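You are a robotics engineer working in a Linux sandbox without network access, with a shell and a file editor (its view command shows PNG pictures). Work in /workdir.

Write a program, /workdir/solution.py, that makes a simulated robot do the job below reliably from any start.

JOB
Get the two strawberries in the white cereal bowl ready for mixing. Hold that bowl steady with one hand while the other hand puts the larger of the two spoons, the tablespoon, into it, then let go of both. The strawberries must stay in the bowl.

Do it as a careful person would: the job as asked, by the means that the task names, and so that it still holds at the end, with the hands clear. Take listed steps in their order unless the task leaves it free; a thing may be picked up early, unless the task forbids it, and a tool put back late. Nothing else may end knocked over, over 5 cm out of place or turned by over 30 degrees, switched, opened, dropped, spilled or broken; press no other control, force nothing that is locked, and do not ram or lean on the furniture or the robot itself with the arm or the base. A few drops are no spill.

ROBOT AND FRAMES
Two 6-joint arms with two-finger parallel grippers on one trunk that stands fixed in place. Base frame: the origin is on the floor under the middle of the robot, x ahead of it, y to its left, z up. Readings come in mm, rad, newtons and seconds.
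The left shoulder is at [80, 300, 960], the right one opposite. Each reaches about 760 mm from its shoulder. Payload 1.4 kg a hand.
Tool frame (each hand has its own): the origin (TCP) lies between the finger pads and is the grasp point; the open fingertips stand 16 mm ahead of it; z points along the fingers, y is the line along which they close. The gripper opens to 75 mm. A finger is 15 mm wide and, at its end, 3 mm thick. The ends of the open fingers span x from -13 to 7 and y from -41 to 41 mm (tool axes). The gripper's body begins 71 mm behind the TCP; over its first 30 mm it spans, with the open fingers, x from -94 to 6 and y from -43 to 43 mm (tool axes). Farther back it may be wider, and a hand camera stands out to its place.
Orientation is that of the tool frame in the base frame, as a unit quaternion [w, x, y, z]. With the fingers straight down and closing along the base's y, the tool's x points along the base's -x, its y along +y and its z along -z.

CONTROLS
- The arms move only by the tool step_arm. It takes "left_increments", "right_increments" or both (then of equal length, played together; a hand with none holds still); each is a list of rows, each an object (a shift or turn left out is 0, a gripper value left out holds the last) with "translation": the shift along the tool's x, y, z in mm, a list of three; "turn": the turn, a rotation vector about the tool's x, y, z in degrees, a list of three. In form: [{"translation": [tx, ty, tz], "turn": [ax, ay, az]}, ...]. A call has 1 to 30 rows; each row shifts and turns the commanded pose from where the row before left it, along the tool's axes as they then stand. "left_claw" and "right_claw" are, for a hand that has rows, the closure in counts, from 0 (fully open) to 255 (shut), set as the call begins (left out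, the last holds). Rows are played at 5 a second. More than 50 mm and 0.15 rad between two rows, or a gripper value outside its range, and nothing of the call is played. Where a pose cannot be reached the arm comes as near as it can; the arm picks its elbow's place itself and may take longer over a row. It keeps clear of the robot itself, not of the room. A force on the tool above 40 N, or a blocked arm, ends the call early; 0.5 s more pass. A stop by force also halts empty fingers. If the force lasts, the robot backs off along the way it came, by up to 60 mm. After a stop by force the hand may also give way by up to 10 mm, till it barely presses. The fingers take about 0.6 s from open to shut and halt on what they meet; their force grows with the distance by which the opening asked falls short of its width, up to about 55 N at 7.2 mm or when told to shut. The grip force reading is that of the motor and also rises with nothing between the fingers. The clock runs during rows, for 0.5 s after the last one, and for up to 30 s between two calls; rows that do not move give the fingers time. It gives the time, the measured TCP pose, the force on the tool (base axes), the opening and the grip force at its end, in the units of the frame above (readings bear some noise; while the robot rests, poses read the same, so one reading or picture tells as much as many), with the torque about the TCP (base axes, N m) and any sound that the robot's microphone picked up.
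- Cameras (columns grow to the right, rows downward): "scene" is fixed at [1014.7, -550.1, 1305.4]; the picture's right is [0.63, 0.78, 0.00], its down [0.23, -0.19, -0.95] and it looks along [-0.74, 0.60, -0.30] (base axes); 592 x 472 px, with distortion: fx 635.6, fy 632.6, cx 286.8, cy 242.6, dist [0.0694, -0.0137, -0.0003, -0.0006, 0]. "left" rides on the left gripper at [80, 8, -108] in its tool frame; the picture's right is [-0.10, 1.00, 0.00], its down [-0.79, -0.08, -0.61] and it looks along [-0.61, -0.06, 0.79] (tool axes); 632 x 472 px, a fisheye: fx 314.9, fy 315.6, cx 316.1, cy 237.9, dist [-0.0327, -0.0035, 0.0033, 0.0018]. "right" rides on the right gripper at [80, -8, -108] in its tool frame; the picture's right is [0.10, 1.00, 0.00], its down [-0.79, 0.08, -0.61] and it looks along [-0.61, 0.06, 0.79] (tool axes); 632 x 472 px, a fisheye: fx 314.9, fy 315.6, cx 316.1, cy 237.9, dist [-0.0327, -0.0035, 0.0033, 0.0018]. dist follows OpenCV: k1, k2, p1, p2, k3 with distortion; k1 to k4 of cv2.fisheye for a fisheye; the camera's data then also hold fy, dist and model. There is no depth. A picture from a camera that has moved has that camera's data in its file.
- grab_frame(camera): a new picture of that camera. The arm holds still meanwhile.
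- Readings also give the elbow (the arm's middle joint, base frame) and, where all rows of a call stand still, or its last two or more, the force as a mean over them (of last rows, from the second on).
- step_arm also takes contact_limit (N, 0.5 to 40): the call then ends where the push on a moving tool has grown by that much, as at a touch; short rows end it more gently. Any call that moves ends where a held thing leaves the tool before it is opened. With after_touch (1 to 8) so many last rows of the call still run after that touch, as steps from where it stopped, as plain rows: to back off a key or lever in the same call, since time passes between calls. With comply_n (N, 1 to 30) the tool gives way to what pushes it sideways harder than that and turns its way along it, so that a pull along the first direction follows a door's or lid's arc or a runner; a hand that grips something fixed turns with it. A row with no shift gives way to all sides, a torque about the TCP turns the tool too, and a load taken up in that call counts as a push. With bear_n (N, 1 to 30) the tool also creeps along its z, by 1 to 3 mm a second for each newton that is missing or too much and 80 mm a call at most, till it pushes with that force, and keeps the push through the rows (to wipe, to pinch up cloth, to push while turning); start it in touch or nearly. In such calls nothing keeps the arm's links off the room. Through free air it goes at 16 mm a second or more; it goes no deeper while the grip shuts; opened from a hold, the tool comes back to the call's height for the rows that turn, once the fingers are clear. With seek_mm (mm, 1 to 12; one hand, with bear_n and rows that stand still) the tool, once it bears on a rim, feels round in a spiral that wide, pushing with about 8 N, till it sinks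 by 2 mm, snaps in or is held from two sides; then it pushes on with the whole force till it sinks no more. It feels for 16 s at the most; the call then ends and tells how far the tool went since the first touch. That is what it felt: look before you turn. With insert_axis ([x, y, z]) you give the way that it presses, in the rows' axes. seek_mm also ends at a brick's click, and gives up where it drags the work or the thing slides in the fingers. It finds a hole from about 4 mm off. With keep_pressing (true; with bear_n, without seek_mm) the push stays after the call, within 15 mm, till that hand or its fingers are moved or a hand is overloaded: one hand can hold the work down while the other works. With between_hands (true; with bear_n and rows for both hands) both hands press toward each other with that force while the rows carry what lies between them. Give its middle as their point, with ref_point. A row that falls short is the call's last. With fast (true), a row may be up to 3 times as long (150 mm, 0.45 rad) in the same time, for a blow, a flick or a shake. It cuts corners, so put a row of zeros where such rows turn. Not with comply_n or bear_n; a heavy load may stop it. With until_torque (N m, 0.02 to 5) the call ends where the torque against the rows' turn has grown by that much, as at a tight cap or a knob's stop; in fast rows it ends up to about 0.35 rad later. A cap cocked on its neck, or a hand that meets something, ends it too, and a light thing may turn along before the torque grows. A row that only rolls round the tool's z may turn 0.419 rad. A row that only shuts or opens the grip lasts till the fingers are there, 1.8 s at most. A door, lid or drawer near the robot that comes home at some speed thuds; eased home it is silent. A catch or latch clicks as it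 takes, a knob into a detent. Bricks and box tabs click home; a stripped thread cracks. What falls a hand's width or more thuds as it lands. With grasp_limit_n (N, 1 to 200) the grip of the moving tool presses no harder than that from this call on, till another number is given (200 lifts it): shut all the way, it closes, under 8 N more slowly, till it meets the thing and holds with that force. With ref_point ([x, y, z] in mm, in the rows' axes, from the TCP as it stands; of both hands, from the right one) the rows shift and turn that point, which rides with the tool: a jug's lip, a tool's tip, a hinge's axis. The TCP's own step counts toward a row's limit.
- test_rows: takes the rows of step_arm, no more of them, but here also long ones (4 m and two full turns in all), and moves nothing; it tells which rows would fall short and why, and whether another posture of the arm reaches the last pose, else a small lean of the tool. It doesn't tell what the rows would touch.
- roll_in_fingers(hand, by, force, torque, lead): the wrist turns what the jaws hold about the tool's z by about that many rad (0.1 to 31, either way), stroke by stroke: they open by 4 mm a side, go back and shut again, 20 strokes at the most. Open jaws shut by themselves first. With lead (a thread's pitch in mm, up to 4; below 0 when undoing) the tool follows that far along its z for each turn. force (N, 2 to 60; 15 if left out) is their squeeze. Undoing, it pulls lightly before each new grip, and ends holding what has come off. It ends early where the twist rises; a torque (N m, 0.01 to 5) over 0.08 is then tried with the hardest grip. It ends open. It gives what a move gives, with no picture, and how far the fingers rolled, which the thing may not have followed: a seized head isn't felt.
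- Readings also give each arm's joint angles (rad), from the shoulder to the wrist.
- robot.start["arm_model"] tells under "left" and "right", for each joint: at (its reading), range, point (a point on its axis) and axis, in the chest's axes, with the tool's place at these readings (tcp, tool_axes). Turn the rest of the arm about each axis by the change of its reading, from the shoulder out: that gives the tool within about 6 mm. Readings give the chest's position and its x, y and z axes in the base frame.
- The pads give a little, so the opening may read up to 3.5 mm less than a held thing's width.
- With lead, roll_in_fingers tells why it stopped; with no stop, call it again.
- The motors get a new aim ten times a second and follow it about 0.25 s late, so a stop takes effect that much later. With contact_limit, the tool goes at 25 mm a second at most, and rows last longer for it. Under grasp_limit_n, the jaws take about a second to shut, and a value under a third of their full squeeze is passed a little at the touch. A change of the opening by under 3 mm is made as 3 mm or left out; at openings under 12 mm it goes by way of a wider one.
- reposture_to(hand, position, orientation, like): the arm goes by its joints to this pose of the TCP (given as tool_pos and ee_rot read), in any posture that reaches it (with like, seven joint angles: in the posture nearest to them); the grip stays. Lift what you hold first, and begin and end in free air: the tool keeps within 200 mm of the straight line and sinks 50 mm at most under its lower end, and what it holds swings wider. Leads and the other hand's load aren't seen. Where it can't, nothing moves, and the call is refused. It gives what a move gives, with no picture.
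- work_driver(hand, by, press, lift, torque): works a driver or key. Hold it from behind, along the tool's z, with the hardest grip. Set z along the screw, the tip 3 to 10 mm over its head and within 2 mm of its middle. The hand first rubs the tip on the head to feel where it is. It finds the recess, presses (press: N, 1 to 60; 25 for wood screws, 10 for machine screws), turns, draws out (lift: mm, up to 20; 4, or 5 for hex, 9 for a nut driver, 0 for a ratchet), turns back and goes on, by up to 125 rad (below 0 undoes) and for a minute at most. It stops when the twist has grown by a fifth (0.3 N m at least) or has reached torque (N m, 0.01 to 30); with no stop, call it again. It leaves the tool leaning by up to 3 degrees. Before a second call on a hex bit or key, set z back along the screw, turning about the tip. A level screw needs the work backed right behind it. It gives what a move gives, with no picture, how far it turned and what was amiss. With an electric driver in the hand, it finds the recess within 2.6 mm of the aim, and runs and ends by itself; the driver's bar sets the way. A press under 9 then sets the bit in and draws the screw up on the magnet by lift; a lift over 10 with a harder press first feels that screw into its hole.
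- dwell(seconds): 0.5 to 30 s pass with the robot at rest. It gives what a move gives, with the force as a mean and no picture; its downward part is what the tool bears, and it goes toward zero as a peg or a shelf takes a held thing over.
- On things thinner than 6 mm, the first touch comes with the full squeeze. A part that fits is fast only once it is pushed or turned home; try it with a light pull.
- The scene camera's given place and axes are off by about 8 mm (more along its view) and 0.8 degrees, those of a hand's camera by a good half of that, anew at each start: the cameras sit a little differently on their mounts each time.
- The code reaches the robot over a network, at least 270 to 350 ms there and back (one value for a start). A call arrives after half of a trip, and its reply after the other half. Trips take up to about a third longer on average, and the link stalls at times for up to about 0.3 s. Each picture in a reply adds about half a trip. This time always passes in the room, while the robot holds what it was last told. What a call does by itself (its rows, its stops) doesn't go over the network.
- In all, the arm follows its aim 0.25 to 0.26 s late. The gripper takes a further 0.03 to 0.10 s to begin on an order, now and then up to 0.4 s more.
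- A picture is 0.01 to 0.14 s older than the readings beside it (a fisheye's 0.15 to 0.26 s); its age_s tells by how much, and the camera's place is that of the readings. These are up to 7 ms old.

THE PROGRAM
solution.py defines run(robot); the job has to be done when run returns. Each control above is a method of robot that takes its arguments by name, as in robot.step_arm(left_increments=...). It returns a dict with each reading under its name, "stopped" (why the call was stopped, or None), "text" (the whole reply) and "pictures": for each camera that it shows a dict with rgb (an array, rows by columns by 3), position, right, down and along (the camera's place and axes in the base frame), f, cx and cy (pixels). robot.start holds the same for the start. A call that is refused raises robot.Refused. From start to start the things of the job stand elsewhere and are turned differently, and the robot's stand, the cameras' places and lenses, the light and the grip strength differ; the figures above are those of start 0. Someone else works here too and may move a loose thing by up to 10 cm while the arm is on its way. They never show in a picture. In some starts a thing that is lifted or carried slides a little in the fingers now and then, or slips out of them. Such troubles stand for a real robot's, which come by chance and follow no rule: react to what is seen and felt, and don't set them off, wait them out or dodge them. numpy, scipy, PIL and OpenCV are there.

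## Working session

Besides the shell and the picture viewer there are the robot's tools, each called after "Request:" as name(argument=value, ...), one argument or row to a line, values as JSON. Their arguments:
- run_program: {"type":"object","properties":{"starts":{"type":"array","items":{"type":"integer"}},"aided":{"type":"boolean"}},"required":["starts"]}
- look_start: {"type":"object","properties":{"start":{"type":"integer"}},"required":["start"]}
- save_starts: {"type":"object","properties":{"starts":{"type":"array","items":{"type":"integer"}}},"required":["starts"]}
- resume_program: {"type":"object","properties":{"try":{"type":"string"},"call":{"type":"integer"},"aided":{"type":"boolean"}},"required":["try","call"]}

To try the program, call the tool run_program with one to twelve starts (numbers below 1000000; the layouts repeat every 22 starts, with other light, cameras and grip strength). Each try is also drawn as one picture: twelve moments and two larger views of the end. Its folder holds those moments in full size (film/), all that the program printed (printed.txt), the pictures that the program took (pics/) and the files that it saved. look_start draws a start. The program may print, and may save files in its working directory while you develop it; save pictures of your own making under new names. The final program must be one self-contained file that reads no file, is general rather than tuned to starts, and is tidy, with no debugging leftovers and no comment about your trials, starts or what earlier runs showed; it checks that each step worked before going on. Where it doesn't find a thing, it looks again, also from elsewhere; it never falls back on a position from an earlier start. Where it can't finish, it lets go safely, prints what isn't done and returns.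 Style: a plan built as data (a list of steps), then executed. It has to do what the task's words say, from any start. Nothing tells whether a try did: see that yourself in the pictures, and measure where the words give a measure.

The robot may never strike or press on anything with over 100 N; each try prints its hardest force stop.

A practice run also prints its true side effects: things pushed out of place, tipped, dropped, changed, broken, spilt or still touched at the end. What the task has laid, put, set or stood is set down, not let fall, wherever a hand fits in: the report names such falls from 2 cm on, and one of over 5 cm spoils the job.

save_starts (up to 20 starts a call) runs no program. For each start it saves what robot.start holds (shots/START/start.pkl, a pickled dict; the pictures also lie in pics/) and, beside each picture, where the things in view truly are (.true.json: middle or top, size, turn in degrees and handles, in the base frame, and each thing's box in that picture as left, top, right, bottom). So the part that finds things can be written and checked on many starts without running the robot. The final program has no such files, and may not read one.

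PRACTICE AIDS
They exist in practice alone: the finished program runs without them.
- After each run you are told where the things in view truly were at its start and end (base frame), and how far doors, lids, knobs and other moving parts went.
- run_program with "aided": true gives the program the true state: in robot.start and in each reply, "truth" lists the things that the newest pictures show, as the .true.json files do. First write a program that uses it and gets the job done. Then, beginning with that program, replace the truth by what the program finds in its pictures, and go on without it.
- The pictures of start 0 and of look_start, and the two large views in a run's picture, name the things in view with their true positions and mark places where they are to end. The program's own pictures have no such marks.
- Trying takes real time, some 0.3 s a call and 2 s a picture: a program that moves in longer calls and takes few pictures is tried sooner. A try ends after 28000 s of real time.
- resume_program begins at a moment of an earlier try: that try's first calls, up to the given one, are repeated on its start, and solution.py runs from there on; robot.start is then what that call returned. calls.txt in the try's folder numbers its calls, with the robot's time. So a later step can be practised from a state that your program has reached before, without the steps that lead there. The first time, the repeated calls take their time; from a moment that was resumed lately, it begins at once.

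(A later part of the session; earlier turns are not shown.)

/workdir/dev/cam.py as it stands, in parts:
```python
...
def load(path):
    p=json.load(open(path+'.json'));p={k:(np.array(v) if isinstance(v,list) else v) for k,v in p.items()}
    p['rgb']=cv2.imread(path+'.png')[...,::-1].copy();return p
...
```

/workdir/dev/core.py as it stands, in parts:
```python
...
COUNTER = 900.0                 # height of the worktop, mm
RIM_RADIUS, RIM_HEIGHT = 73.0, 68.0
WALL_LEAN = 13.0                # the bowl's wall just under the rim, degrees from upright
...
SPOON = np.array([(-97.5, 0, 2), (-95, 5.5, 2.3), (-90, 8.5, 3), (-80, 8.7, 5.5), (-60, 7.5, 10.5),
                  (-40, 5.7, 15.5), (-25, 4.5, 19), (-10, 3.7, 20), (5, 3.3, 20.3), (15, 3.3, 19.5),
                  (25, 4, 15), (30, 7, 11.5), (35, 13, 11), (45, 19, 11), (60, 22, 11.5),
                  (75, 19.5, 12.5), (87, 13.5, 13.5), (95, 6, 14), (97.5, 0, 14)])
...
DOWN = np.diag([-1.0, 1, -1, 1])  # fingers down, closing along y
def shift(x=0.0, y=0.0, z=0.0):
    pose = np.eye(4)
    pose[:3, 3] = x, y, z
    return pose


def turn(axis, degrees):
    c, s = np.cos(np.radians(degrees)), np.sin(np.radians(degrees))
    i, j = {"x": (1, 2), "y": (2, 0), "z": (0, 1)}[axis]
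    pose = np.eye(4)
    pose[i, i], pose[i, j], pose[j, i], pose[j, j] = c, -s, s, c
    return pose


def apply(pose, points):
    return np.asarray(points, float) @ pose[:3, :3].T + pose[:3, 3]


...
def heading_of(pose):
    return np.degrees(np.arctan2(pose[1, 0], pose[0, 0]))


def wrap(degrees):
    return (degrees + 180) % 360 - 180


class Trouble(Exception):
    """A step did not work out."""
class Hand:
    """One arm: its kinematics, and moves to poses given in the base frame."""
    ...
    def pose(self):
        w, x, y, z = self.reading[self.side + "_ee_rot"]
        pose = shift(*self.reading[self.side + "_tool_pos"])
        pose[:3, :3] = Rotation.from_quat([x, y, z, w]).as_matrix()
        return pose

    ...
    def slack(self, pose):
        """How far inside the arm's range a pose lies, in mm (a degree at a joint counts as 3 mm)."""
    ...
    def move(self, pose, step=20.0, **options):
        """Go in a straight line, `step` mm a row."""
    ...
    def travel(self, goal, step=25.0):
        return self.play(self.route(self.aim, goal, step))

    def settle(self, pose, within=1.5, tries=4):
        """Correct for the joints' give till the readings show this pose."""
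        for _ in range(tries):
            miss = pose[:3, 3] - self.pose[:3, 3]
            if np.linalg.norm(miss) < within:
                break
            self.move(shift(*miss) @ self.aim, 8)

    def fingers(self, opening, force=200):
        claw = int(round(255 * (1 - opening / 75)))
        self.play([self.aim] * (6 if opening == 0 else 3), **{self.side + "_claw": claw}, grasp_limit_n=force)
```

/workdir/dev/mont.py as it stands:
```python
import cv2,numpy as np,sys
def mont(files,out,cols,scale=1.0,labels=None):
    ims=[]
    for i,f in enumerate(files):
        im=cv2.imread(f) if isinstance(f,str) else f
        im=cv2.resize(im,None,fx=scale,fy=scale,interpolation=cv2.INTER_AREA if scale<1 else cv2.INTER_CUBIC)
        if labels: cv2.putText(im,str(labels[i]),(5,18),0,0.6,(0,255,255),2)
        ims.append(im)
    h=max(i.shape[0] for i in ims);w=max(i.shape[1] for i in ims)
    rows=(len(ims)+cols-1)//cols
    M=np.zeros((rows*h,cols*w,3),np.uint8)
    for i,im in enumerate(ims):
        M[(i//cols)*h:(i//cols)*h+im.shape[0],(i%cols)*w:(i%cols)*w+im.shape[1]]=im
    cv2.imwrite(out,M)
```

View /workdir/runs/005_start1/film.png

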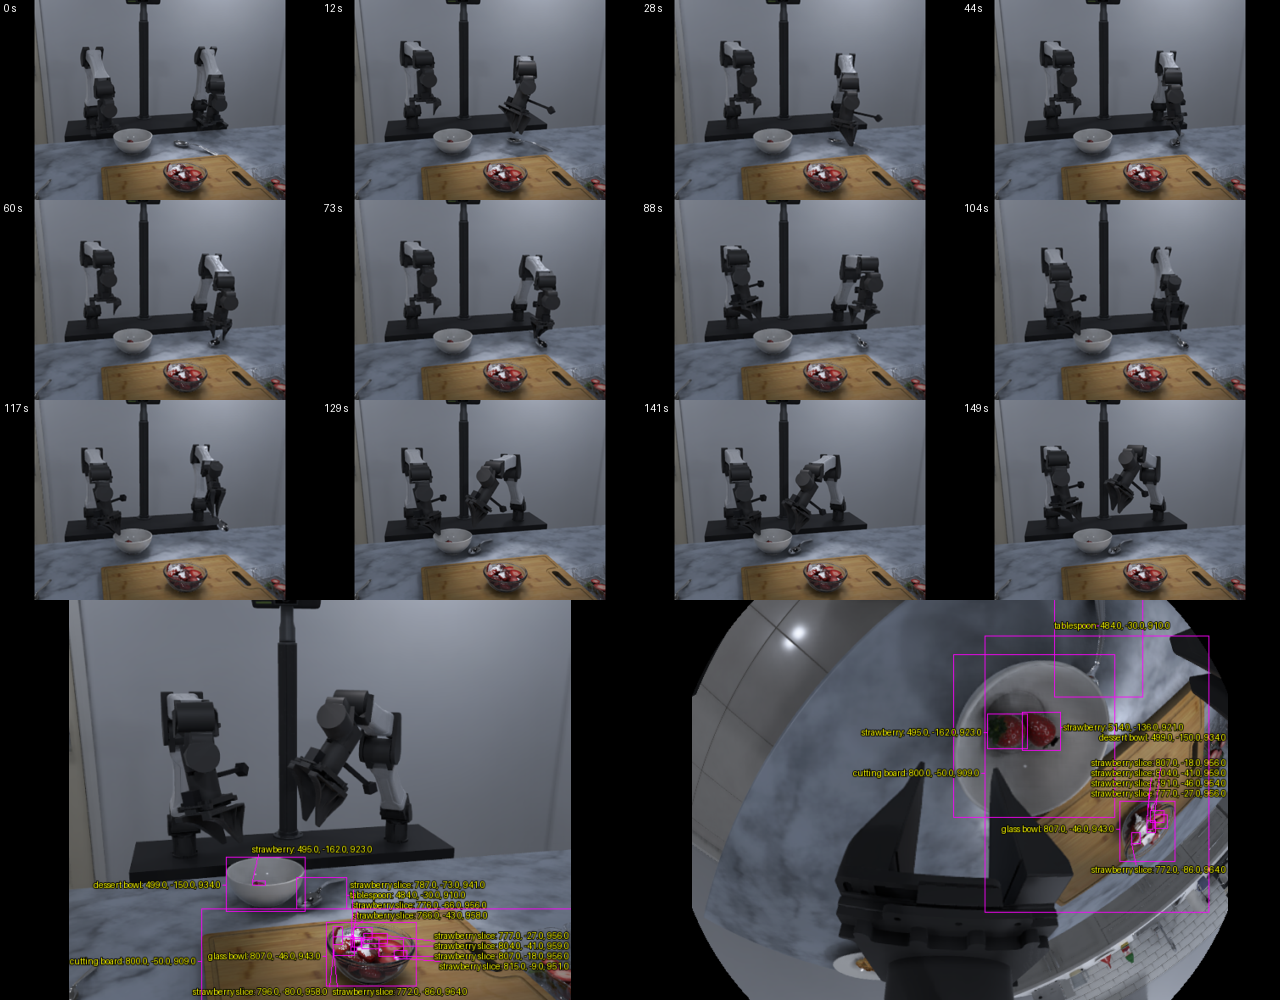

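```bash
cd /workdir/dev; cat > showlog.py <<'E'
import sys,pickle
from mont import *
L=pickle.load(open(sys.argv[1]+'/log.pkl','rb'))
sel=sys.argv[2].split(',');sc=float(sys.argv[3]);cols=int(sys.argv[4])
ims=[];lab=[]
for i,(tag,c,r,*_) in enumerate(L):
    if f'{tag}:{c}' in sel or str(i) in sel:
        im=r['pictures'][c]['rgb'][...,::-1].copy()
        if c=='scene' and len(sys.argv)>5:
            x,y=map(int,sys.argv[5].split(','));im=cv2.resize(cv2.getRectSubPix(im,(237,177),(x,y)),(632,472),interpolation=cv2.INTER_CUBIC)
        ims.append(cv2.convertScaleAbs(im,alpha=1.4));lab.append(f'{i} {tag} {c}')
mont(ims,'m0.png',cols,sc,lab)
E
python3 showlog.py ../runs/005_start1 "4,5,6,hover2:left,near2:left,at2:left,gripped:left,lifted2:left,lifted2:scene,above:left,above:right,held:right" 0.75 4 370,290; grep -o 'stopped in row.*' ../runs/005_start1/printed.txt; grep -n "straw" ../runs/005_start1/printed.txt | grep -o "^[0-9]*:[a-z0-9 ]*\|('straw', \[4[^)]*)" | paste - - | tail -22 | head -14
```

```text
stopped in row 1 (left hand): the held thing left the tool; the commanded pose is now the measured one 
stopped in row 8 (left hand): the force on the tool changed by as much as was asked; the commanded pose now lies on the row's line, as far along as the tool got {'contact_limit': 7}
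stopped in row 19 (left hand): the held thing left the tool; the commanded pose is now the measured one 
stopped in row 3 (left hand): the force on the tool changed by as much as was asked; the commanded pose now lies on the row's line, as far along as the tool got {'contact_limit': 7}
76:held scene 	('straw', [483.0, -162.0, 923.0], -63.0, 67)
79:hover2 left 	('straw', [484.0, -162.0, 923.0], -62.0, 67)
81:near2 left 	('straw', [484.0, -162.0, 923.0], -62.0, 67)
85:at2 left 	('straw', [486.0, -162.0, 923.0], -62.0, 67)
86:at2 scene 	('straw', [486.0, -162.0, 923.0], -62.0, 67)
88:gripped left 	('straw', [487.0, -162.0, 923.0], -62.0, 67)
90:lifted2 left 	('straw', [488.0, -162.0, 923.0], -62.0, 67)
91:lifted2 scene 	('straw', [488.0, -162.0, 923.0], -62.0, 67)
93:above left 	('straw', [490.0, -162.0, 923.0], -62.0, 67)
94:above right 	('straw', [490.0, -162.0, 923.0], -62.0, 67)
95:above scene 	('straw', [490.0, -162.0, 923.0], -62.0, 67)
97:low left 	('straw', [491.0, -162.0, 923.0], -62.0, 67)
98:low right 	('straw', [491.0, -162.0, 923.0], -62.0, 67)
99:low scene 	('straw', [491.0, -162.0, 923.0], -62.0, 67)
```

View /workdir/dev/m0.png

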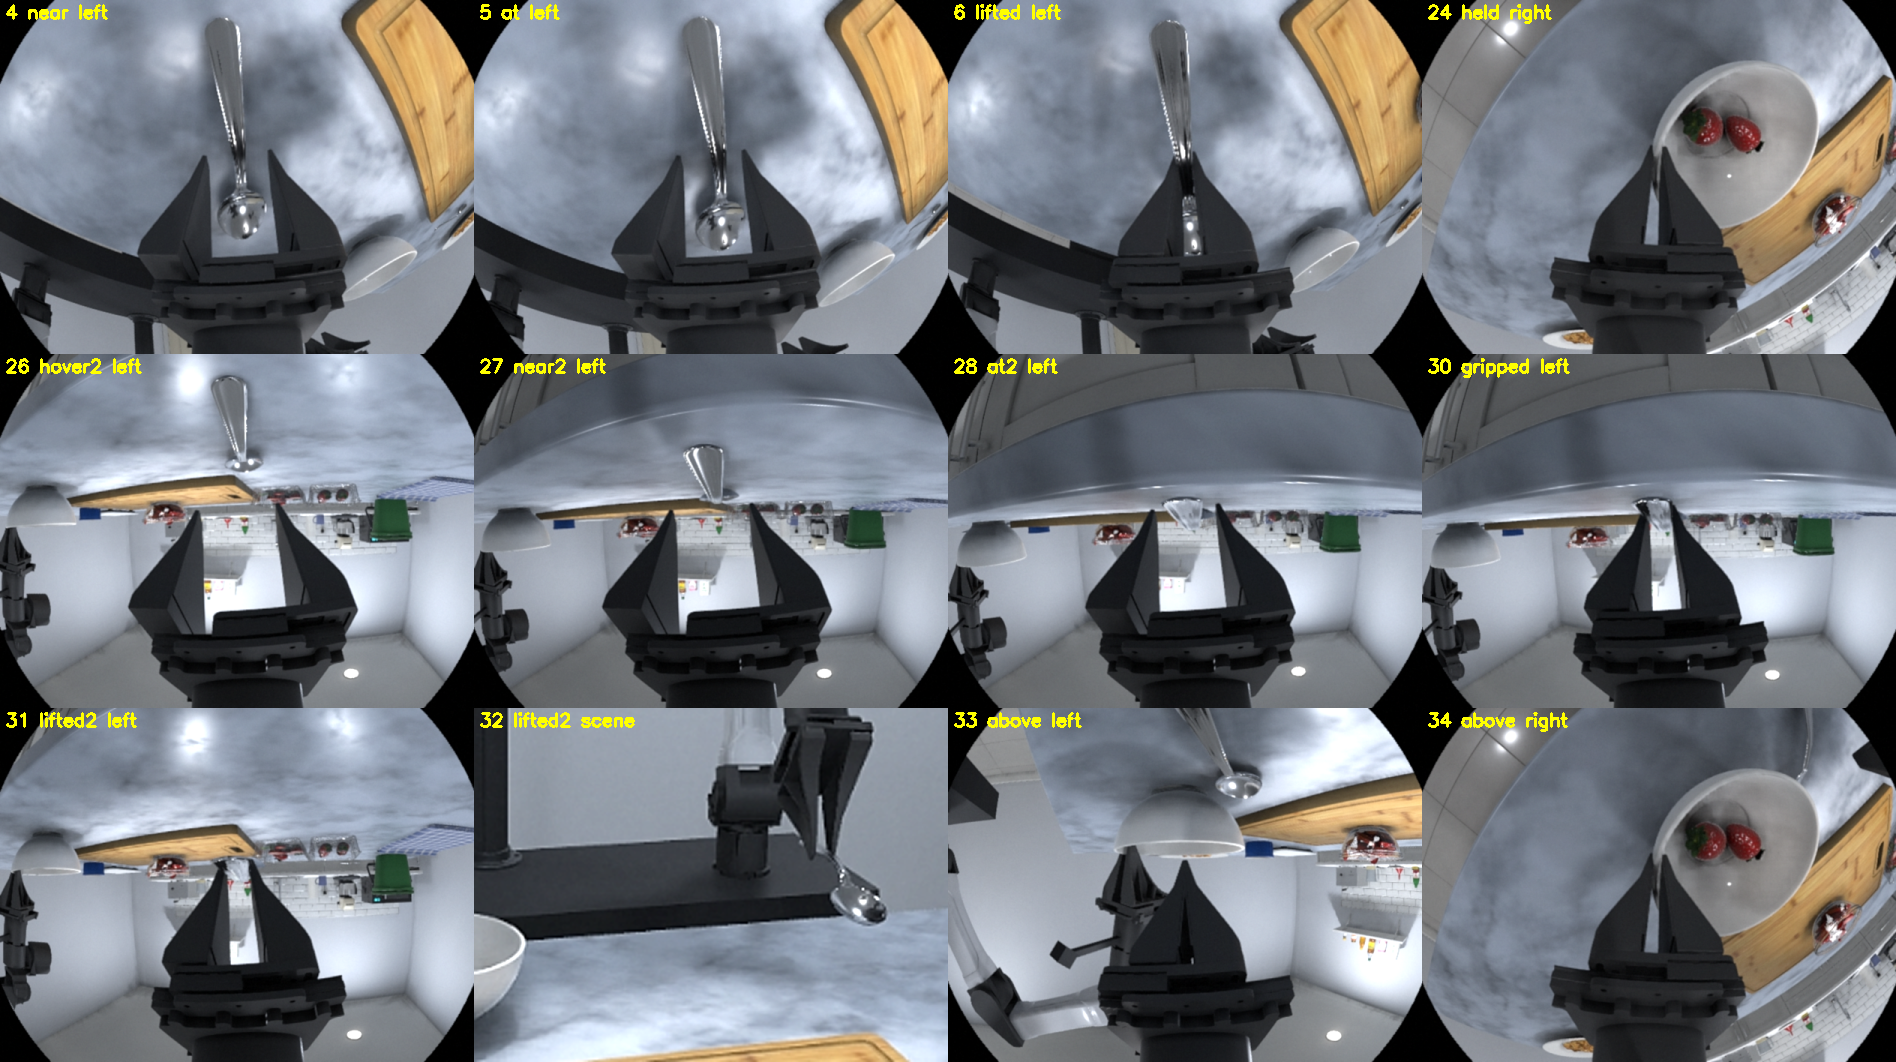

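```bash
cd /workdir; python3 - <<'E'
s=open('dev/core.py').read()
s=s.replace('''    def fingers(self''','''    def touch_down(self, pose, early=8.0, late=14.0):
        """Sink onto a pose till something is felt; a stop well above it is friction, at first."""
        for _ in range(3):
            if self.move(shift(z=-late) @ pose, 4, contact_limit=7) or self.pose[2, 3] < pose[2, 3] + early:
                break

    def fingers(self''')
open('dev/core.py','w').write(s)
E
cat > dev/aided1.py <<'E'

import pickle
def truth(r):
    T={}
    for t in r['truth']: T.setdefault(t['name'],[]).append(t)
    return T
def lean_grasp(beta,s=-52):
    return shift(s,0,16*np.cos(np.radians(beta))+7*np.sin(np.radians(beta)))@turn('y',-beta)@DOWN
def laid(b,psi,pitch=20,s=-26):
    return shift(b[0],b[1],COUNTER)@turn('z',psi)@shift(-RIM_RADIUS,0,RIM_HEIGHT)@turn('y',pitch)@shift(-s,0,-np.interp(s,SPOON[:,0],SPOON[:,2])+1.5)
FORCE=200
def run(robot):
    L,R=Hand(robot,'left'),Hand(robot,'right');log=[]
    T=truth(robot.start);edge=[v for k,v in T.items() if 'cupboard door' in k][0][0]['centre'][0]-85
    def snap(c,tag):
        r=robot.grab_frame(camera=c);log.append((tag,c,r,L.pose,R.pose));T.update(truth(r))
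        t=T['tablespoon'][0];b=T['dessert bowl'][0]
        print('#',tag,c,L.reading['time'],'spoon',t['centre'],t['yaw'],t['tilt'],t['foot_top_z'],'inhand',apply(np.linalg.inv(L.pose),t['centre']).round(1),'w',L.width,'bowl',b['centre'],b['yaw'],b['tilt'],[t['centre'] for t in T.get('strawberry',[])])
    def spoon():
        t=T['tablespoon'][0];return shift(*t['centre'][:2],COUNTER)@turn('z',t['yaw'])
    def held():
        if L.width<4: print('# LOST');raise Trouble()
    try:
        for h in(L,R):
            if h.aim[2,3]<1000: h.move(shift(z=1010-h.aim[2,3])@h.aim)
        for _ in range(6):
          try:
            snap('scene','find');S=spoon();b=T['dessert bowl'][0]['centre']
            goal=shift(edge+125,max(b[1]+330,220),COUNTER)@turn('z',-10)
            if np.linalg.norm((S-goal)[:2,3])<25 and abs(wrap(heading_of(S)+10))<35: break
            best=None
            for flip,beta,gam in itertools.product((0,180),range(-30,31,5),range(-20,21,10)):
                G=shift(-8,0,18)@turn('x',gam)@turn('y',-beta)@turn('z',flip)@DOWN
                if min(L.slack(S@G),L.slack(shift(z=60)@S@G))<8: continue
                for hd in range(-180,180,10):
                    D=goal@turn('z',hd)
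                    c=abs(hd)+abs(beta)*.5+3*abs(gam)
                    if (best is None or c<best[0]) and min(L.slack(D@G),L.slack(shift(z=60)@D@G))>8: best=(c,G,D,flip,beta,gam,hd)
            _,G,D=best[:3];print('# stage',best[3:])
            L.travel(shift(z=60)@S@G);snap('left','hover')
            if np.linalg.norm((spoon()-S)[:2,3])>5: continue
            L.move(shift(z=25)@S@G,left_claw=120);snap('left','near')
            if np.linalg.norm((spoon()-S)[:2,3])>5: continue
            L.touch_down(S@G);snap('left','at');L.fingers(0,FORCE)
            L.move(shift(z=35)@S@G,10);snap('left','lifted');held()
            L.travel(shift(z=35)@D@G,15);snap('left','carried');held();L.touch_down(D@G);snap('scene','down');L.fingers(50)
            L.move(shift(z=70)@D@G);snap('left','left it')
          except Trouble:
            L.move(shift(z=50)@L.aim,left_claw=0)
        b=T['dessert bowl'][0]['centre'];best=None
        for az,lean,flip in itertools.product(range(-180,-89,5),range(-40,41,5),(0,180)):
            H=shift(b[0],b[1],COUNTER)@turn('z',az)@shift(RIM_RADIUS,0,RIM_HEIGHT)@turn('y',WALL_LEAN)@turn('x',lean)@turn('z',90+flip)@DOWN@shift(z=-2)
            c=abs(az+135)+2*abs(lean)
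            if min(R.slack(H),R.slack(H@shift(z=-60)))>8 and(best is None or c<best[0]):best=(c,H,az,lean,flip)
        H=best[1];print('# hold',best[2:])
        R.travel(H@shift(z=-60));snap('right','hover');R.move(H@shift(z=-30),right_claw=120);snap('right','near');R.move(H,8);R.settle(H);snap('right','at');R.fingers(0,12);snap('right','held');snap('scene','held')
        S=spoon();best=None
        for beta,psi,pitch,s in itertools.product(range(44,69,3),range(-75,-34,5),(20,17,14),(-26,)):
            G=lean_grasp(beta);P=laid(b,psi,pitch,s)
            c=abs(psi+65)*.3+abs(beta-45)*.5+(20-pitch)*2
            if L.slack(P@G)>10 and(best is None or c<best[0]):best=(c,G,P,beta,psi,pitch,s)
        _,G,P,beta,psi,pitch,s=best;print('# place',best[3:],L.slack(S@G))
        L.travel(shift(z=70)@S@G);snap('left','hover2');L.move(shift(z=25)@S@G,left_claw=120);snap('left','near2')
        L.touch_down(S@G);snap('left','at2')
        L.fingers(0,FORCE);snap('left','gripped')
        L.move(shift(z=25)@S@G,10);snap('left','lifted1');held()
        A=shift(z=45)@laid(b,psi,0,s)
        W=A@shift(-150)
        L.travel(W@G,15);snap('left','lifted2');snap('scene','lifted2');snap('right','lifted2');held()
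        L.travel(A@G,15);snap('left','above');snap('right','above');snap('scene','above');held()
        L.move(shift(z=15)@P@G,10);snap('left','low');snap('right','low');snap('scene','low');held()
        L.touch_down(P@G,8,6);snap('left','in');snap('right','in');snap('scene','in')
        L.fingers(40);snap('right','released');snap('scene','released')
        L.move(shift(z=50)@L.aim@shift(z=-30),10);snap('left','away')
        R.fingers(40);R.move(H@shift(z=-60),10);snap('right','away');snap('scene','end')
    except Trouble: pass
    finally:
        pickle.dump(log,open('log.pkl','wb'))
E
cat dev/core.py dev/aided1.py > solution.py
```

```text
(no output)
```

Request:
run_program(
  starts=[0,1,5,9],
  aided=true,
)

```text
start 0: the program ran to its end; ended at 99 s after 74 calls; force stops 0; side effects: none; picture: runs/006_start0/film.png
truly, at the start (base frame, mm): tablespoon middle [513.0, 151.0, 910.0], turned -126.0 degrees; dessert bowl middle [600.0, -100.0, 934.0], turned -90.0 degrees; strawberry middle [582.0, -107.0, 921.0], turned -62.0 degrees; strawberry middle [616.0, -86.0, 921.0], turned -79.0 degrees; right island cupboard door middle [529.0, -179.0, 511.0], turned to 0.0 degrees (shut 0.0, open 108.0); left island cupboard door middle [529.0, 179.0, 511.0], turned to 0.0 degrees (shut 0.0, open 108.0); top cutlery unit drawer middle [728.0, 582.0, 780.0], slid to 0.0 (shut 0.0, open 475.0); top utensil unit drawer middle [728.0, -582.0, 780.0], slid to 0.0 (shut 0.0, open 475.0)
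truly, at the end (base frame, mm): tablespoon middle [571.0, -62.0, 954.0], turned -56.0 degrees; dessert bowl middle [598.0, -99.0, 934.0], turned -85.0 degrees; strawberry middle [576.0, -99.0, 922.0], turned -45.0 degrees; strawberry middle [611.0, -84.0, 921.0], turned -74.0 degrees; strawberry slice middle [866.0, 7.0, 958.0], turned 0.0 degrees; strawberry slice middle [872.0, -36.0, 964.0], turned -121.0 degrees; strawberry slice middle [877.0, 23.0, 956.0], turned 157.0 degrees; strawberry slice middle [890.0, 38.0, 950.0], turned -47.0 degrees; strawberry slice middle [891.0, 4.0, 954.0], turned -1.0 degrees; strawberry slice middle [896.0, -30.0, 958.0], turned 11.0 degrees; strawberry slice middle [904.0, 9.0, 959.0], turned -82.0 degrees; strawberry slice middle [900.0, 38.0, 941.0], turned 86.0 degrees; cutting board middle [900.0, 0.0, 909.0], turned -90.0 degrees; glass bowl middle [907.0, 4.0, 943.0], turned -90.0 degrees; strawberry slice middle [907.0, 32.0, 956.0], turned 110.0 degrees; strawberry slice middle [916.0, -28.0, 955.0], turned -32.0 degrees
truly, parts that move: right island cupboard door turns from 0 (shut) to 108 (open) degrees: 0 at the start, 0 to 0 on the way, 0 at the end; left island cupboard door turns from 0 (shut) to 108 (open) degrees: 0 at the start, 0 to 0 on the way, 0 at the end; top cutlery unit drawer slides from 0 (shut) to 475 (open) mm: 0 at the start, 0 to 0 on the way, 0 at the end; top utensil unit drawer slides from 0 (shut) to 475 (open) mm: 0 at the start, 0 to 0 on the way, 0 at the end; clamshell lid turns from 0 (shut) to 180 (open) degrees: 180 at the start, 180 to 180 on the way, 180 at the end
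11.9 gf 55.4 stopped in row 2 (left hand): the force on the tool changed by as much as was asked; the commanded pose now lies on the row's line, as far along as the tool got {'contact_limit': 7}
   left t88.2 n7 pos [549.1 -16.2 992.2] err [ 5.6  3.1 24.2] [-0.5 -0.9 -0.7] F [-2.6, 1.7, -1.9] w 11.9 gf 54.5 stopped in row 2 (left hand): the force on the tool changed by as much as was asked; the commanded pose now lies on the row's line, as far along as the tool got {'contact_limit': 7}
# in left 88.2 spoon [561.0, -45.0, 964.0] -56.0 19 [923.0, 1005.0] inhand [-5.1 -7.2 41.1] w 11.9 bowl [598.0, -98.0, 936.0] -85.0 3 [[577.0, -98.0, 924.0], [611.0, -82.0, 921.0]]
# in right 88.2 spoon [561.0, -45.0, 964.0] -56.0 19 [923.0, 1005.0] inhand [-5.1 -7.2 41.1] w 11.9 bowl [598.0, -98.0, 936.0] -85.0 3 [[577.0, -98.0, 924.0], [611.0, -82.0, 921.0]]
# in scene 88.2 spoon [561.0, -45.0, 964.0] -56.0 19 [923.0, 1005.0] inhand [-5.1 -7.2 41.1] w 11.9 bowl [598.0, -98.0, 936.0] -85.0 3 [[577.0, -98.0, 924.0], [611.0, -82.0, 921.0]]
   left t91.2 n3 pos [548.7 -17.3 987.1] err [-0.4 -1.1 -5.1] [-0.1  0.3 -0. ] F [-1.3, 1.4, -0.9] w 39.9 gf 0.1  {'left_claw': 119, 'grasp_limit_n': 200}
# released right 91.2 spoon [565.0, -46.0, 957.0] -56.0 16 [919.0, 995.0] inhand [-6.1 -3.6 44.1] w 39.9 bowl [598.0, -98.0, 936.0] -85.0 3 [[577.0, -98.0, 924.0], [611.0, -82.0, 921.0]]
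# released scene 91.2 spoon [565.0, -46.0, 957.0] -56.0 16 [919.0, 995.0] inhand [-6.1 -3.6 44.1] w 39.9 bowl [598.0, -98.0, 936.0] -85.0 3 [[577.0, -98.0, 924.0], [611.0, -82.0, 921.0]]
   left t93.5 n8 pos [ 546.1  -11.9 1011.7] err [  8.3 -11.3 -53.5] [-0.5 -0.8  0.4] F [4.5, -1.7, 1.1] w 39.9 gf 0.1  
# away left 93.5 spoon [565.0, -46.0, 957.0] -56.0 16 [919.0, 995.0] inhand [ 6.3 -5.2 66.7] w 39.9 bowl [598.0, -98.0, 936.0] -85.0 3 [[577.0, -98.0, 924.0], [611.0, -82.0, 921.0]]
   right t95.5 n3 pos [ 554.4 -149.5  971.4] err [6.6 1.  9.4] [2.4 1.  0.3] F [-0.1, -1.1, 0.5] w 40.3 gf 0.1  {'right_claw': 119, 'grasp_limit_n': 200}
   right t97.7 n7 pos [ 538.7 -156.8 1030.8] err [4.  0.8 2.6] [1.8 0.9 0.4] F [-1.1, -0.2, -2.4] w 40.3 gf 0.0  
# away right 93.5 spoon [571.0, -62.0, 954.0] -56.0 21 [909.0, 999.0] inhand [-4.2 -9.8 79.7] w 39.9 bowl [598.0, -99.0, 934.0] -85.0 0 [[576.0, -99.0, 922.0], [611.0, -84.0, 921.0]]
# end scene 93.5 spoon [571.0, -62.0, 954.0] -56.0 21 [909.0, 999.0] inhand [-4.2 -9.8 79.7] w 39.9 bowl [598.0, -99.0, 934.0] -85.0 0 [[576.0, -99.0, 922.0], [611.0, -84.0, 921.0]]

start 1: the program ran to its end; ended at 120 s after 88 calls; force stops 0; side effects: none; picture: runs/006_start1/film.png
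truly, at the start (base frame, mm): tablespoon middle [532.0, 95.0, 910.0], turned -137.0 degrees; dessert bowl middle [500.0, -150.0, 934.0], turned -90.0 degrees; strawberry middle [482.0, -157.0, 921.0], turned -62.0 degrees; right island cupboard door middle [429.0, -229.0, 511.0], turned to 0.0 degrees (shut 0.0, open 108.0); left island cupboard door middle [429.0, 129.0, 511.0], turned to 0.0 degrees (shut 0.0, open 108.0); top cutlery unit drawer middle [628.0, 532.0, 780.0], slid to 0.0 (shut 0.0, open 475.0)
truly, at the end (base frame, mm): tablespoon middle [472.0, -98.0, 958.0], turned -61.0 degrees; dessert bowl middle [500.0, -151.0, 934.0], turned -90.0 degrees; strawberry middle [486.0, -165.0, 921.0], turned -70.0 degrees; strawberry middle [517.0, -140.0, 920.0], turned -82.0 degrees; strawberry slice middle [766.0, -43.0, 958.0], turned 0.0 degrees; strawberry slice middle [772.0, -86.0, 964.0], turned -121.0 degrees; strawberry slice middle [776.0, -66.0, 956.0], turned 68.0 degrees; strawberry slice middle [777.0, -27.0, 956.0], turned 157.0 degrees; strawberry slice middle [787.0, -73.0, 941.0], turned -134.0 degrees; strawberry slice middle [791.0, -46.0, 954.0], turned -1.0 degrees; strawberry slice middle [796.0, -80.0, 958.0], turned 11.0 degrees; strawberry slice middle [804.0, -41.0, 959.0], turned -82.0 degrees; glass bowl middle [807.0, -46.0, 943.0], turned -90.0 degrees; cutting board middle [800.0, -50.0, 909.0], turned -90.0 degrees; strawberry slice middle [807.0, -18.0, 956.0], turned 110.0 degrees; strawberry slice middle [815.0, -9.0, 951.0], turned -86.0 degrees
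truly, parts that move: right island cupboard door turns from 0 (shut) to 108 (open) degrees: 0 at the start, 0 to 0 on the way, 0 at the end; left island cupboard door turns from 0 (shut) to 108 (open) degrees: 0 at the start, 0 to 0 on the way, 0 at the end; top cutlery unit drawer slides from 0 (shut) to 475 (open) mm: 0 at the start, 0 to 0 on the way, 0 at the end; clamshell lid turns from 0 (shut) to 180 (open) degrees: 180 at the start, 180 to 180 on the way, 180 at the end
 tool changed by as much as was asked; the commanded pose now lies on the row's line, as far along as the tool got {'contact_limit': 7}
   left t107.8 n6 pos [449.7 -64.  992.7] err [-1.3  1.1 23.3] [ 0.6  0.6 -0.5] F [-8.3, 8.4, -5.5] w 14.2 gf 50.9 stopped in row 2 (left hand): the force on the tool changed by as much as was asked; the commanded pose now lies on the row's line, as far along as the tool got {'contact_limit': 7}
# in left 107.8 spoon [472.0, -99.0, 965.0] -61.0 21 [919.0, 1011.0] inhand [-22.5   2.1  44.5] w 14.2 bowl [500.0, -151.0, 934.0] -90.0 0 [[486.0, -165.0, 921.0], [517.0, -140.0, 920.0]]
# in right 107.8 spoon [472.0, -99.0, 965.0] -61.0 21 [919.0, 1011.0] inhand [-22.5   2.1  44.5] w 14.2 bowl [500.0, -151.0, 934.0] -90.0 0 [[486.0, -165.0, 921.0], [517.0, -140.0, 920.0]]
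# in scene 107.8 spoon [472.0, -99.0, 965.0] -61.0 21 [919.0, 1011.0] inhand [-22.5   2.1  44.5] w 14.2 bowl [500.0, -151.0, 934.0] -90.0 0 [[486.0, -165.0, 921.0], [517.0, -140.0, 920.0]]
   left t111.2 n3 pos [450.3 -63.3 992.9] err [0.6 0.7 0.2] [-0.3  0.1  0.1] F [-2.9, 3.4, -2.8] w 40.2 gf 0.1  {'left_claw': 119, 'grasp_limit_n': 200}
# released right 111.2 spoon [472.0, -98.0, 958.0] -61.0 17 [918.0, 997.0] inhand [-18.6   1.5  50.5] w 40.2 bowl [500.0, -151.0, 934.0] -90.0 0 [[486.0, -165.0, 921.0], [517.0, -140.0, 920.0]]
# released scene 111.2 spoon [472.0, -98.0, 958.0] -61.0 17 [918.0, 997.0] inhand [-18.6   1.5  50.5] w 40.2 bowl [500.0, -151.0, 934.0] -90.0 0 [[486.0, -165.0, 921.0], [517.0, -140.0, 920.0]]
   left t113.6 n8 pos [ 449.2  -61.9 1010.7] err [  6.6 -10.8 -58.1] [-0.7 -0.8  0.3] F [-2.8, 3.2, 0.3] w 40.2 gf 0.1  
# away left 113.6 spoon [472.0, -98.0, 958.0] -61.0 17 [918.0, 997.0] inhand [-10.3   1.5  67. ] w 40.2 bowl [500.0, -151.0, 934.0] -90.0 0 [[486.0, -165.0, 921.0], [517.0, -140.0, 920.0]]
   right t115.9 n3 pos [ 449.6 -200.8  969.5] err [0.5 0.5 2.7] [-0.6 -0.1 -0.1] F [0.3, 1.2, 0.9] w 40.4 gf 0.1  {'right_claw': 119, 'grasp_limit_n': 200}
   right t118.2 n7 pos [ 438.2 -212.  1025.3] err [-0.3 -0.5 -3.1] [0.2 0.2 0.1] F [4.2, 0.0, 0.4] w 40.4 gf 0.0  
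# away right 113.6 spoon [472.0, -98.0, 958.0] -61.0 17 [918.0, 997.0] inhand [-10.3   1.5  67. ] w 40.2 bowl [500.0, -151.0, 934.0] -90.0 0 [[486.0, -165.0, 921.0], [517.0, -140.0, 920.0]]
# end scene 113.6 spoon [472.0, -98.0, 958.0] -61.0 17 [918.0, 997.0] inhand [-10.3   1.5  67. ] w 40.2 bowl [500.0, -151.0, 934.0] -90.0 0 [[486.0, -165.0, 921.0], [517.0, -140.0, 920.0]]

start 5: the program ran to its end; ended at 56 s after 44 calls; force stops 0; side effects: dessert bowl is still touched; picture: runs/006_start5/film.png
truly, at the start (base frame, mm): tablespoon middle [494.0, 200.0, 910.0], turned -16.0 degrees; dessert bowl middle [500.0, -50.0, 934.0], turned -90.0 degrees; strawberry middle [482.0, -57.0, 921.0], turned -62.0 degrees; left island cupboard door middle [429.0, 229.0, 511.0], turned to 0.0 degrees (shut 0.0, open 108.0); right island cupboard door middle [429.0, -129.0, 511.0], turned to 0.0 degrees (shut 0.0, open 108.0); top utensil unit drawer middle [628.0, -532.0, 780.0], slid to 0.0 (shut 0.0, open 475.0)
truly, at the end (base frame, mm): tablespoon middle [457.0, 265.0, 910.0], turned -14.0 degrees; dessert bowl middle [504.0, -52.0, 935.0], turned -95.0 degrees; strawberry middle [491.0, -71.0, 922.0], turned -74.0 degrees; strawberry middle [519.0, -44.0, 921.0], turned -77.0 degrees; strawberry slice middle [772.0, 14.0, 964.0], turned -121.0 degrees; cutting board middle [800.0, 50.0, 909.0], turned -90.0 degrees; strawberry slice middle [804.0, 59.0, 959.0], turned -82.0 degrees; glass bowl middle [807.0, 54.0, 943.0], turned -90.0 degrees; strawberry slice middle [807.0, 82.0, 956.0], turned 110.0 degrees; strawberry slice middle [837.0, 69.0, 955.0], turned 4.0 degrees; strawberry top middle [828.0, 340.0, 907.0], turned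 -90.0 degrees; strawberry slice middle [844.0, 66.0, 960.0], turned 86.0 degrees; left island cupboard door middle [429.0, 229.0, 511.0], turned to 0.0 degrees (shut 0.0, open 108.0); strawberry top middle [841.0, 315.0, 907.0], turned -84.0 degrees
truly, parts that move: left island cupboard door turns from 0 (shut) to 108 (open) degrees: 0 at the start, 0 to 0 on the way, 0 at the end; right island cupboard door turns from 0 (shut) to 108 (open) degrees: 0 at the start, 0 to 0 on the way, 0 at the end; top utensil unit drawer slides from 0 (shut) to 475 (open) mm: 0 at the start, 0 to 0 on the way, 0 at the end; clamshell lid turns from 0 (shut) to 180 (open) degrees: 180 at the start, 180 to 180 on the way, 180 at the end; top cutlery unit drawer slides from 0 (shut) to 475 (open) mm: 0 at the start, 0 to 0 on the way, 0 at the end
pos [420.4 281.6 984.5] err [ 0.9  0.  -1.9] [ 0.2 -0.1 -0.3] F [3.6, -1.1, 1.3] w 49.5 gf 0.1  
# hover2 left 42.6 spoon [470.0, 269.0, 910.0] -14.0 4 [898.0, 923.0] inhand [15.1  0.1 89.1] w 49.5 bowl [504.0, -52.0, 935.0] -95.0 1 [[491.0, -71.0, 922.0], [519.0, -44.0, 921.0]]
   left t44.4 n3 pos [420.  281.6 945. ] err [0.5 0.  3.6] [-0.  -0.9 -0.2] F [-0.2, -0.6, 2.8] w 39.3 gf 0.0  {'left_claw': 120}
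# near2 left 44.4 spoon [470.0, 269.0, 910.0] -14.0 4 [898.0, 923.0] inhand [-11.8  -0.2  61.2] w 39.3 bowl [504.0, -52.0, 935.0] -95.0 1 [[491.0, -71.0, 922.0], [519.0, -44.0, 921.0]]
   left t47.4 n10 pos [422.6 281.3 922.9] err [ 3.1 -0.3 20.5] [-0.  -1.3 -0.1] F [-2.2, -0.4, 0.0] w 39.3 gf 0.1 stopped in row 8 (left hand): the force on the tool changed by as much as was asked; the commanded pose now lies on the row's line, as far along as the tool got {'contact_limit': 7}
# at2 left 47.4 spoon [470.0, 269.0, 910.0] -14.0 4 [898.0, 923.0] inhand [-25.3  -0.5  43.9] w 39.3 bowl [504.0, -52.0, 935.0] -95.0 1 [[491.0, -71.0, 922.0], [519.0, -45.0, 921.0]]
   left t50.2 n6 pos [422.4 282.  923. ] err [-0.2  0.7  0.1] [-0.1  0.   0. ] F [0.7, -0.7, 0.0] w 13.2 gf 59.1  {'left_claw': 255, 'grasp_limit_n': 200}
# gripped left 50.2 spoon [470.0, 269.0, 910.0] -15.0 3 [898.0, 923.0] inhand [-25.5  -1.2  44.2] w 13.2 bowl [504.0, -52.0, 935.0] -95.0 1 [[491.0, -71.0, 922.0], [519.0, -44.0, 921.0]]
   left t51.9 n2 pos [412.6 281.7 931.8] err [-6.9  0.1 -9.6] [ 0.4  1.8 -0.5] F [-2.6, -0.2, -4.3] w 13.2 gf 58.3  
# lifted1 left 51.9 spoon [459.0, 269.0, 917.0] -15.0 3 [901.0, 933.0] inhand [-25.6  -1.   43.3] w 13.2 bowl [504.0, -52.0, 935.0] -95.0 1 [[491.0, -71.0, 922.0], [519.0, -44.0, 921.0]]
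   left t54.2 n17 pos [411.  264.1 949.1] err [ 16.2  88.4 -63. ] [-28.1   2.2 -30.4] F [0.5, 0.4, 0.8] w 0.0 gf 40.4 stopped in row 4 (left hand): the held thing left the tool; the commanded pose is now the measured one 
# lifted2 left 54.2 spoon [457.0, 265.0, 910.0] -14.0 4 [898.0, 923.0] inhand [-5.2 19.3 57. ] w 0.0 bowl [504.0, -52.0, 935.0] -95.0 1 [[491.0, -71.0, 922.0], [519.0, -44.0, 921.0]]
# lifted2 scene 54.2 spoon [457.0, 265.0, 910.0] -14.0 4 [898.0, 923.0] inhand [-5.2 19.3 57. ] w 0.0 bowl [504.0, -52.0, 935.0] -95.0 1 [[491.0, -71.0, 922.0], [519.0, -44.0, 921.0]]
# lifted2 right 54.2 spoon [457.0, 265.0, 910.0] -14.0 4 [898.0, 923.0] inhand [-5.2 19.3 57. ] w 0.0 bowl [504.0, -52.0, 935.0] -95.0 1 [[491.0, -71.0, 922.0], [519.0, -44.0, 921.0]]
# LOST

start 9: the program ran to its end; ended at 117 s after 89 calls; force stops 0; side effects: none; picture: runs/006_start9/film.png
truly, at the start (base frame, mm): tablespoon middle [431.0, 180.0, 910.0], turned 170.0 degrees; dessert bowl middle [500.0, -150.0, 934.0], turned -90.0 degrees; strawberry middle [482.0, -157.0, 921.0], turned -62.0 degrees; strawberry middle [516.0, -136.0, 921.0], turned -79.0 degrees; top cutlery unit drawer middle [628.0, 532.0, 780.0], slid to 0.0 (shut 0.0, open 475.0); right island cupboard door middle [429.0, -229.0, 511.0], turned to 0.0 degrees (shut 0.0, open 108.0); second cutlery unit drawer middle [628.0, 532.0, 637.0], slid to 0.0 (shut 0.0, open 475.0)
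truly, at the end (base frame, mm): tablespoon middle [481.0, -112.0, 954.0], turned -58.0 degrees; dessert bowl middle [502.0, -151.0, 934.0], turned -94.0 degrees; strawberry middle [484.0, -162.0, 921.0], turned -66.0 degrees; strawberry middle [517.0, -137.0, 921.0], turned -82.0 degrees; strawberry slice middle [766.0, -43.0, 958.0], turned 0.0 degrees; strawberry slice middle [772.0, -86.0, 964.0], turned -121.0 degrees; strawberry slice middle [777.0, -27.0, 956.0], turned 157.0 degrees; strawberry slice middle [791.0, -46.0, 954.0], turned -1.0 degrees; strawberry slice middle [804.0, -41.0, 959.0], turned -82.0 degrees; glass bowl middle [807.0, -46.0, 943.0], turned -90.0 degrees; cutting board middle [800.0, -50.0, 909.0], turned -90.0 degrees; strawberry slice middle [807.0, -18.0, 956.0], turned 110.0 degrees; strawberry slice middle [816.0, -78.0, 955.0], turned -32.0 degrees; strawberry slice middle [822.0, -55.0, 960.0], turned 126.0 degrees; strawberry slice middle [835.0, -48.0, 970.0], turned -155.0 degrees; strawberry slice middle [837.0, -31.0, 955.0], turned 4.0 degrees
truly, parts that move: top cutlery unit drawer slides from 0 (shut) to 475 (open) mm: 0 at the start, 0 to 0 on the way, 0 at the end; right island cupboard door turns from 0 (shut) to 108 (open) degrees: 0 at the start, 0 to 0 on the way, 0 at the end; second cutlery unit drawer slides from 0 (shut) to 475 (open) mm: 0 at the start, 0 to 0 on the way, 0 at the end; clamshell lid turns from 0 (shut) to 180 (open) degrees: 180 at the start, 180 to 180 on the way, 180 at the end; left island cupboard door turns from 0 (shut) to 108 (open) degrees: 0 at the start, 0 to 0 on the way, 0 at the end
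 much as was asked; the commanded pose now lies on the row's line, as far along as the tool got {'contact_limit': 7}
   left t106.6 n7 pos [448.9 -61.7 992.8] err [-2.1  3.4 23.4] [ 0.1  0.3 -0.2] F [-2.9, 3.7, -2.4] w 13.6 gf 55.5 stopped in row 3 (left hand): the force on the tool changed by as much as was asked; the commanded pose now lies on the row's line, as far along as the tool got {'contact_limit': 7}
# in left 106.6 spoon [475.0, -106.0, 972.0] -59.0 22 [924.0, 1019.0] inhand [-34.4   0.4  43.5] w 13.6 bowl [502.0, -151.0, 934.0] -94.0 0 [[486.0, -164.0, 921.0], [517.0, -137.0, 921.0]]
# in right 106.6 spoon [475.0, -106.0, 972.0] -59.0 22 [924.0, 1019.0] inhand [-34.4   0.4  43.5] w 13.6 bowl [502.0, -151.0, 934.0] -94.0 0 [[486.0, -164.0, 921.0], [517.0, -137.0, 921.0]]
# in scene 106.6 spoon [475.0, -106.0, 972.0] -60.0 22 [924.0, 1019.0] inhand [-34.4   0.4  43.5] w 13.6 bowl [502.0, -151.0, 934.0] -94.0 0 [[486.0, -164.0, 921.0], [517.0, -137.0, 921.0]]
   left t109.6 n3 pos [451.9 -63.9 998.9] err [ 3.  -2.2  6.1] [-0.6 -1.   0.3] F [-4.5, 5.5, -2.5] w 39.5 gf 0.0  {'left_claw': 119, 'grasp_limit_n': 200}
# released right 109.6 spoon [481.0, -113.0, 954.0] -58.0 19 [911.0, 997.0] inhand [-26.2   0.1  67.7] w 39.5 bowl [502.0, -151.0, 934.0] -94.0 0 [[484.0, -162.0, 921.0], [517.0, -137.0, 921.0]]
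# released scene 109.6 spoon [481.0, -113.0, 954.0] -58.0 20 [911.0, 997.0] inhand [-26.2   0.1  67.7] w 39.5 bowl [502.0, -151.0, 934.0] -94.0 0 [[484.0, -162.0, 921.0], [517.0, -137.0, 921.0]]
   left t112.0 n8 pos [ 448.9  -60.8 1018.6] err [  7.4 -12.  -50.3] [-0.6 -1.2  0.5] F [-1.8, 2.9, -0.8] w 39.5 gf 0.0  
# away left 112.0 spoon [481.0, -112.0, 954.0] -58.0 20 [911.0, 997.0] inhand [-18.6   1.6  86.5] w 39.5 bowl [502.0, -151.0, 934.0] -94.0 0 [[484.0, -162.0, 921.0], [517.0, -137.0, 921.0]]
   right t114.0 n3 pos [ 448.6 -198.7  969.5] err [-1.8  1.4 -3.8] [ 0.   0.5 -0.2] F [0.0, -0.3, -0.6] w 39.5 gf 0.0  {'right_claw': 119, 'grasp_limit_n': 200}
   right t116.1 n6 pos [ 437.3 -209.  1018.6] err [-1.2  2.5 -9.8] [0.9 1.  0. ] F [-3.3, 1.2, -3.2] w 39.5 gf 0.2  
# away right 112.0 spoon [481.0, -112.0, 954.0] -58.0 20 [911.0, 997.0] inhand [-18.6   1.6  86.5] w 39.5 bowl [502.0, -151.0, 934.0] -94.0 0 [[484.0, -162.0, 921.0], [517.0, -137.0, 921.0]]
# end scene 112.0 spoon [481.0, -112.0, 954.0] -58.0 20 [911.0, 997.0] inhand [-18.6   1.6  86.5] w 39.5 bowl [502.0, -151.0, 934.0] -94.0 0 [[484.0, -162.0, 921.0], [517.0, -137.0, 921.0]]
```

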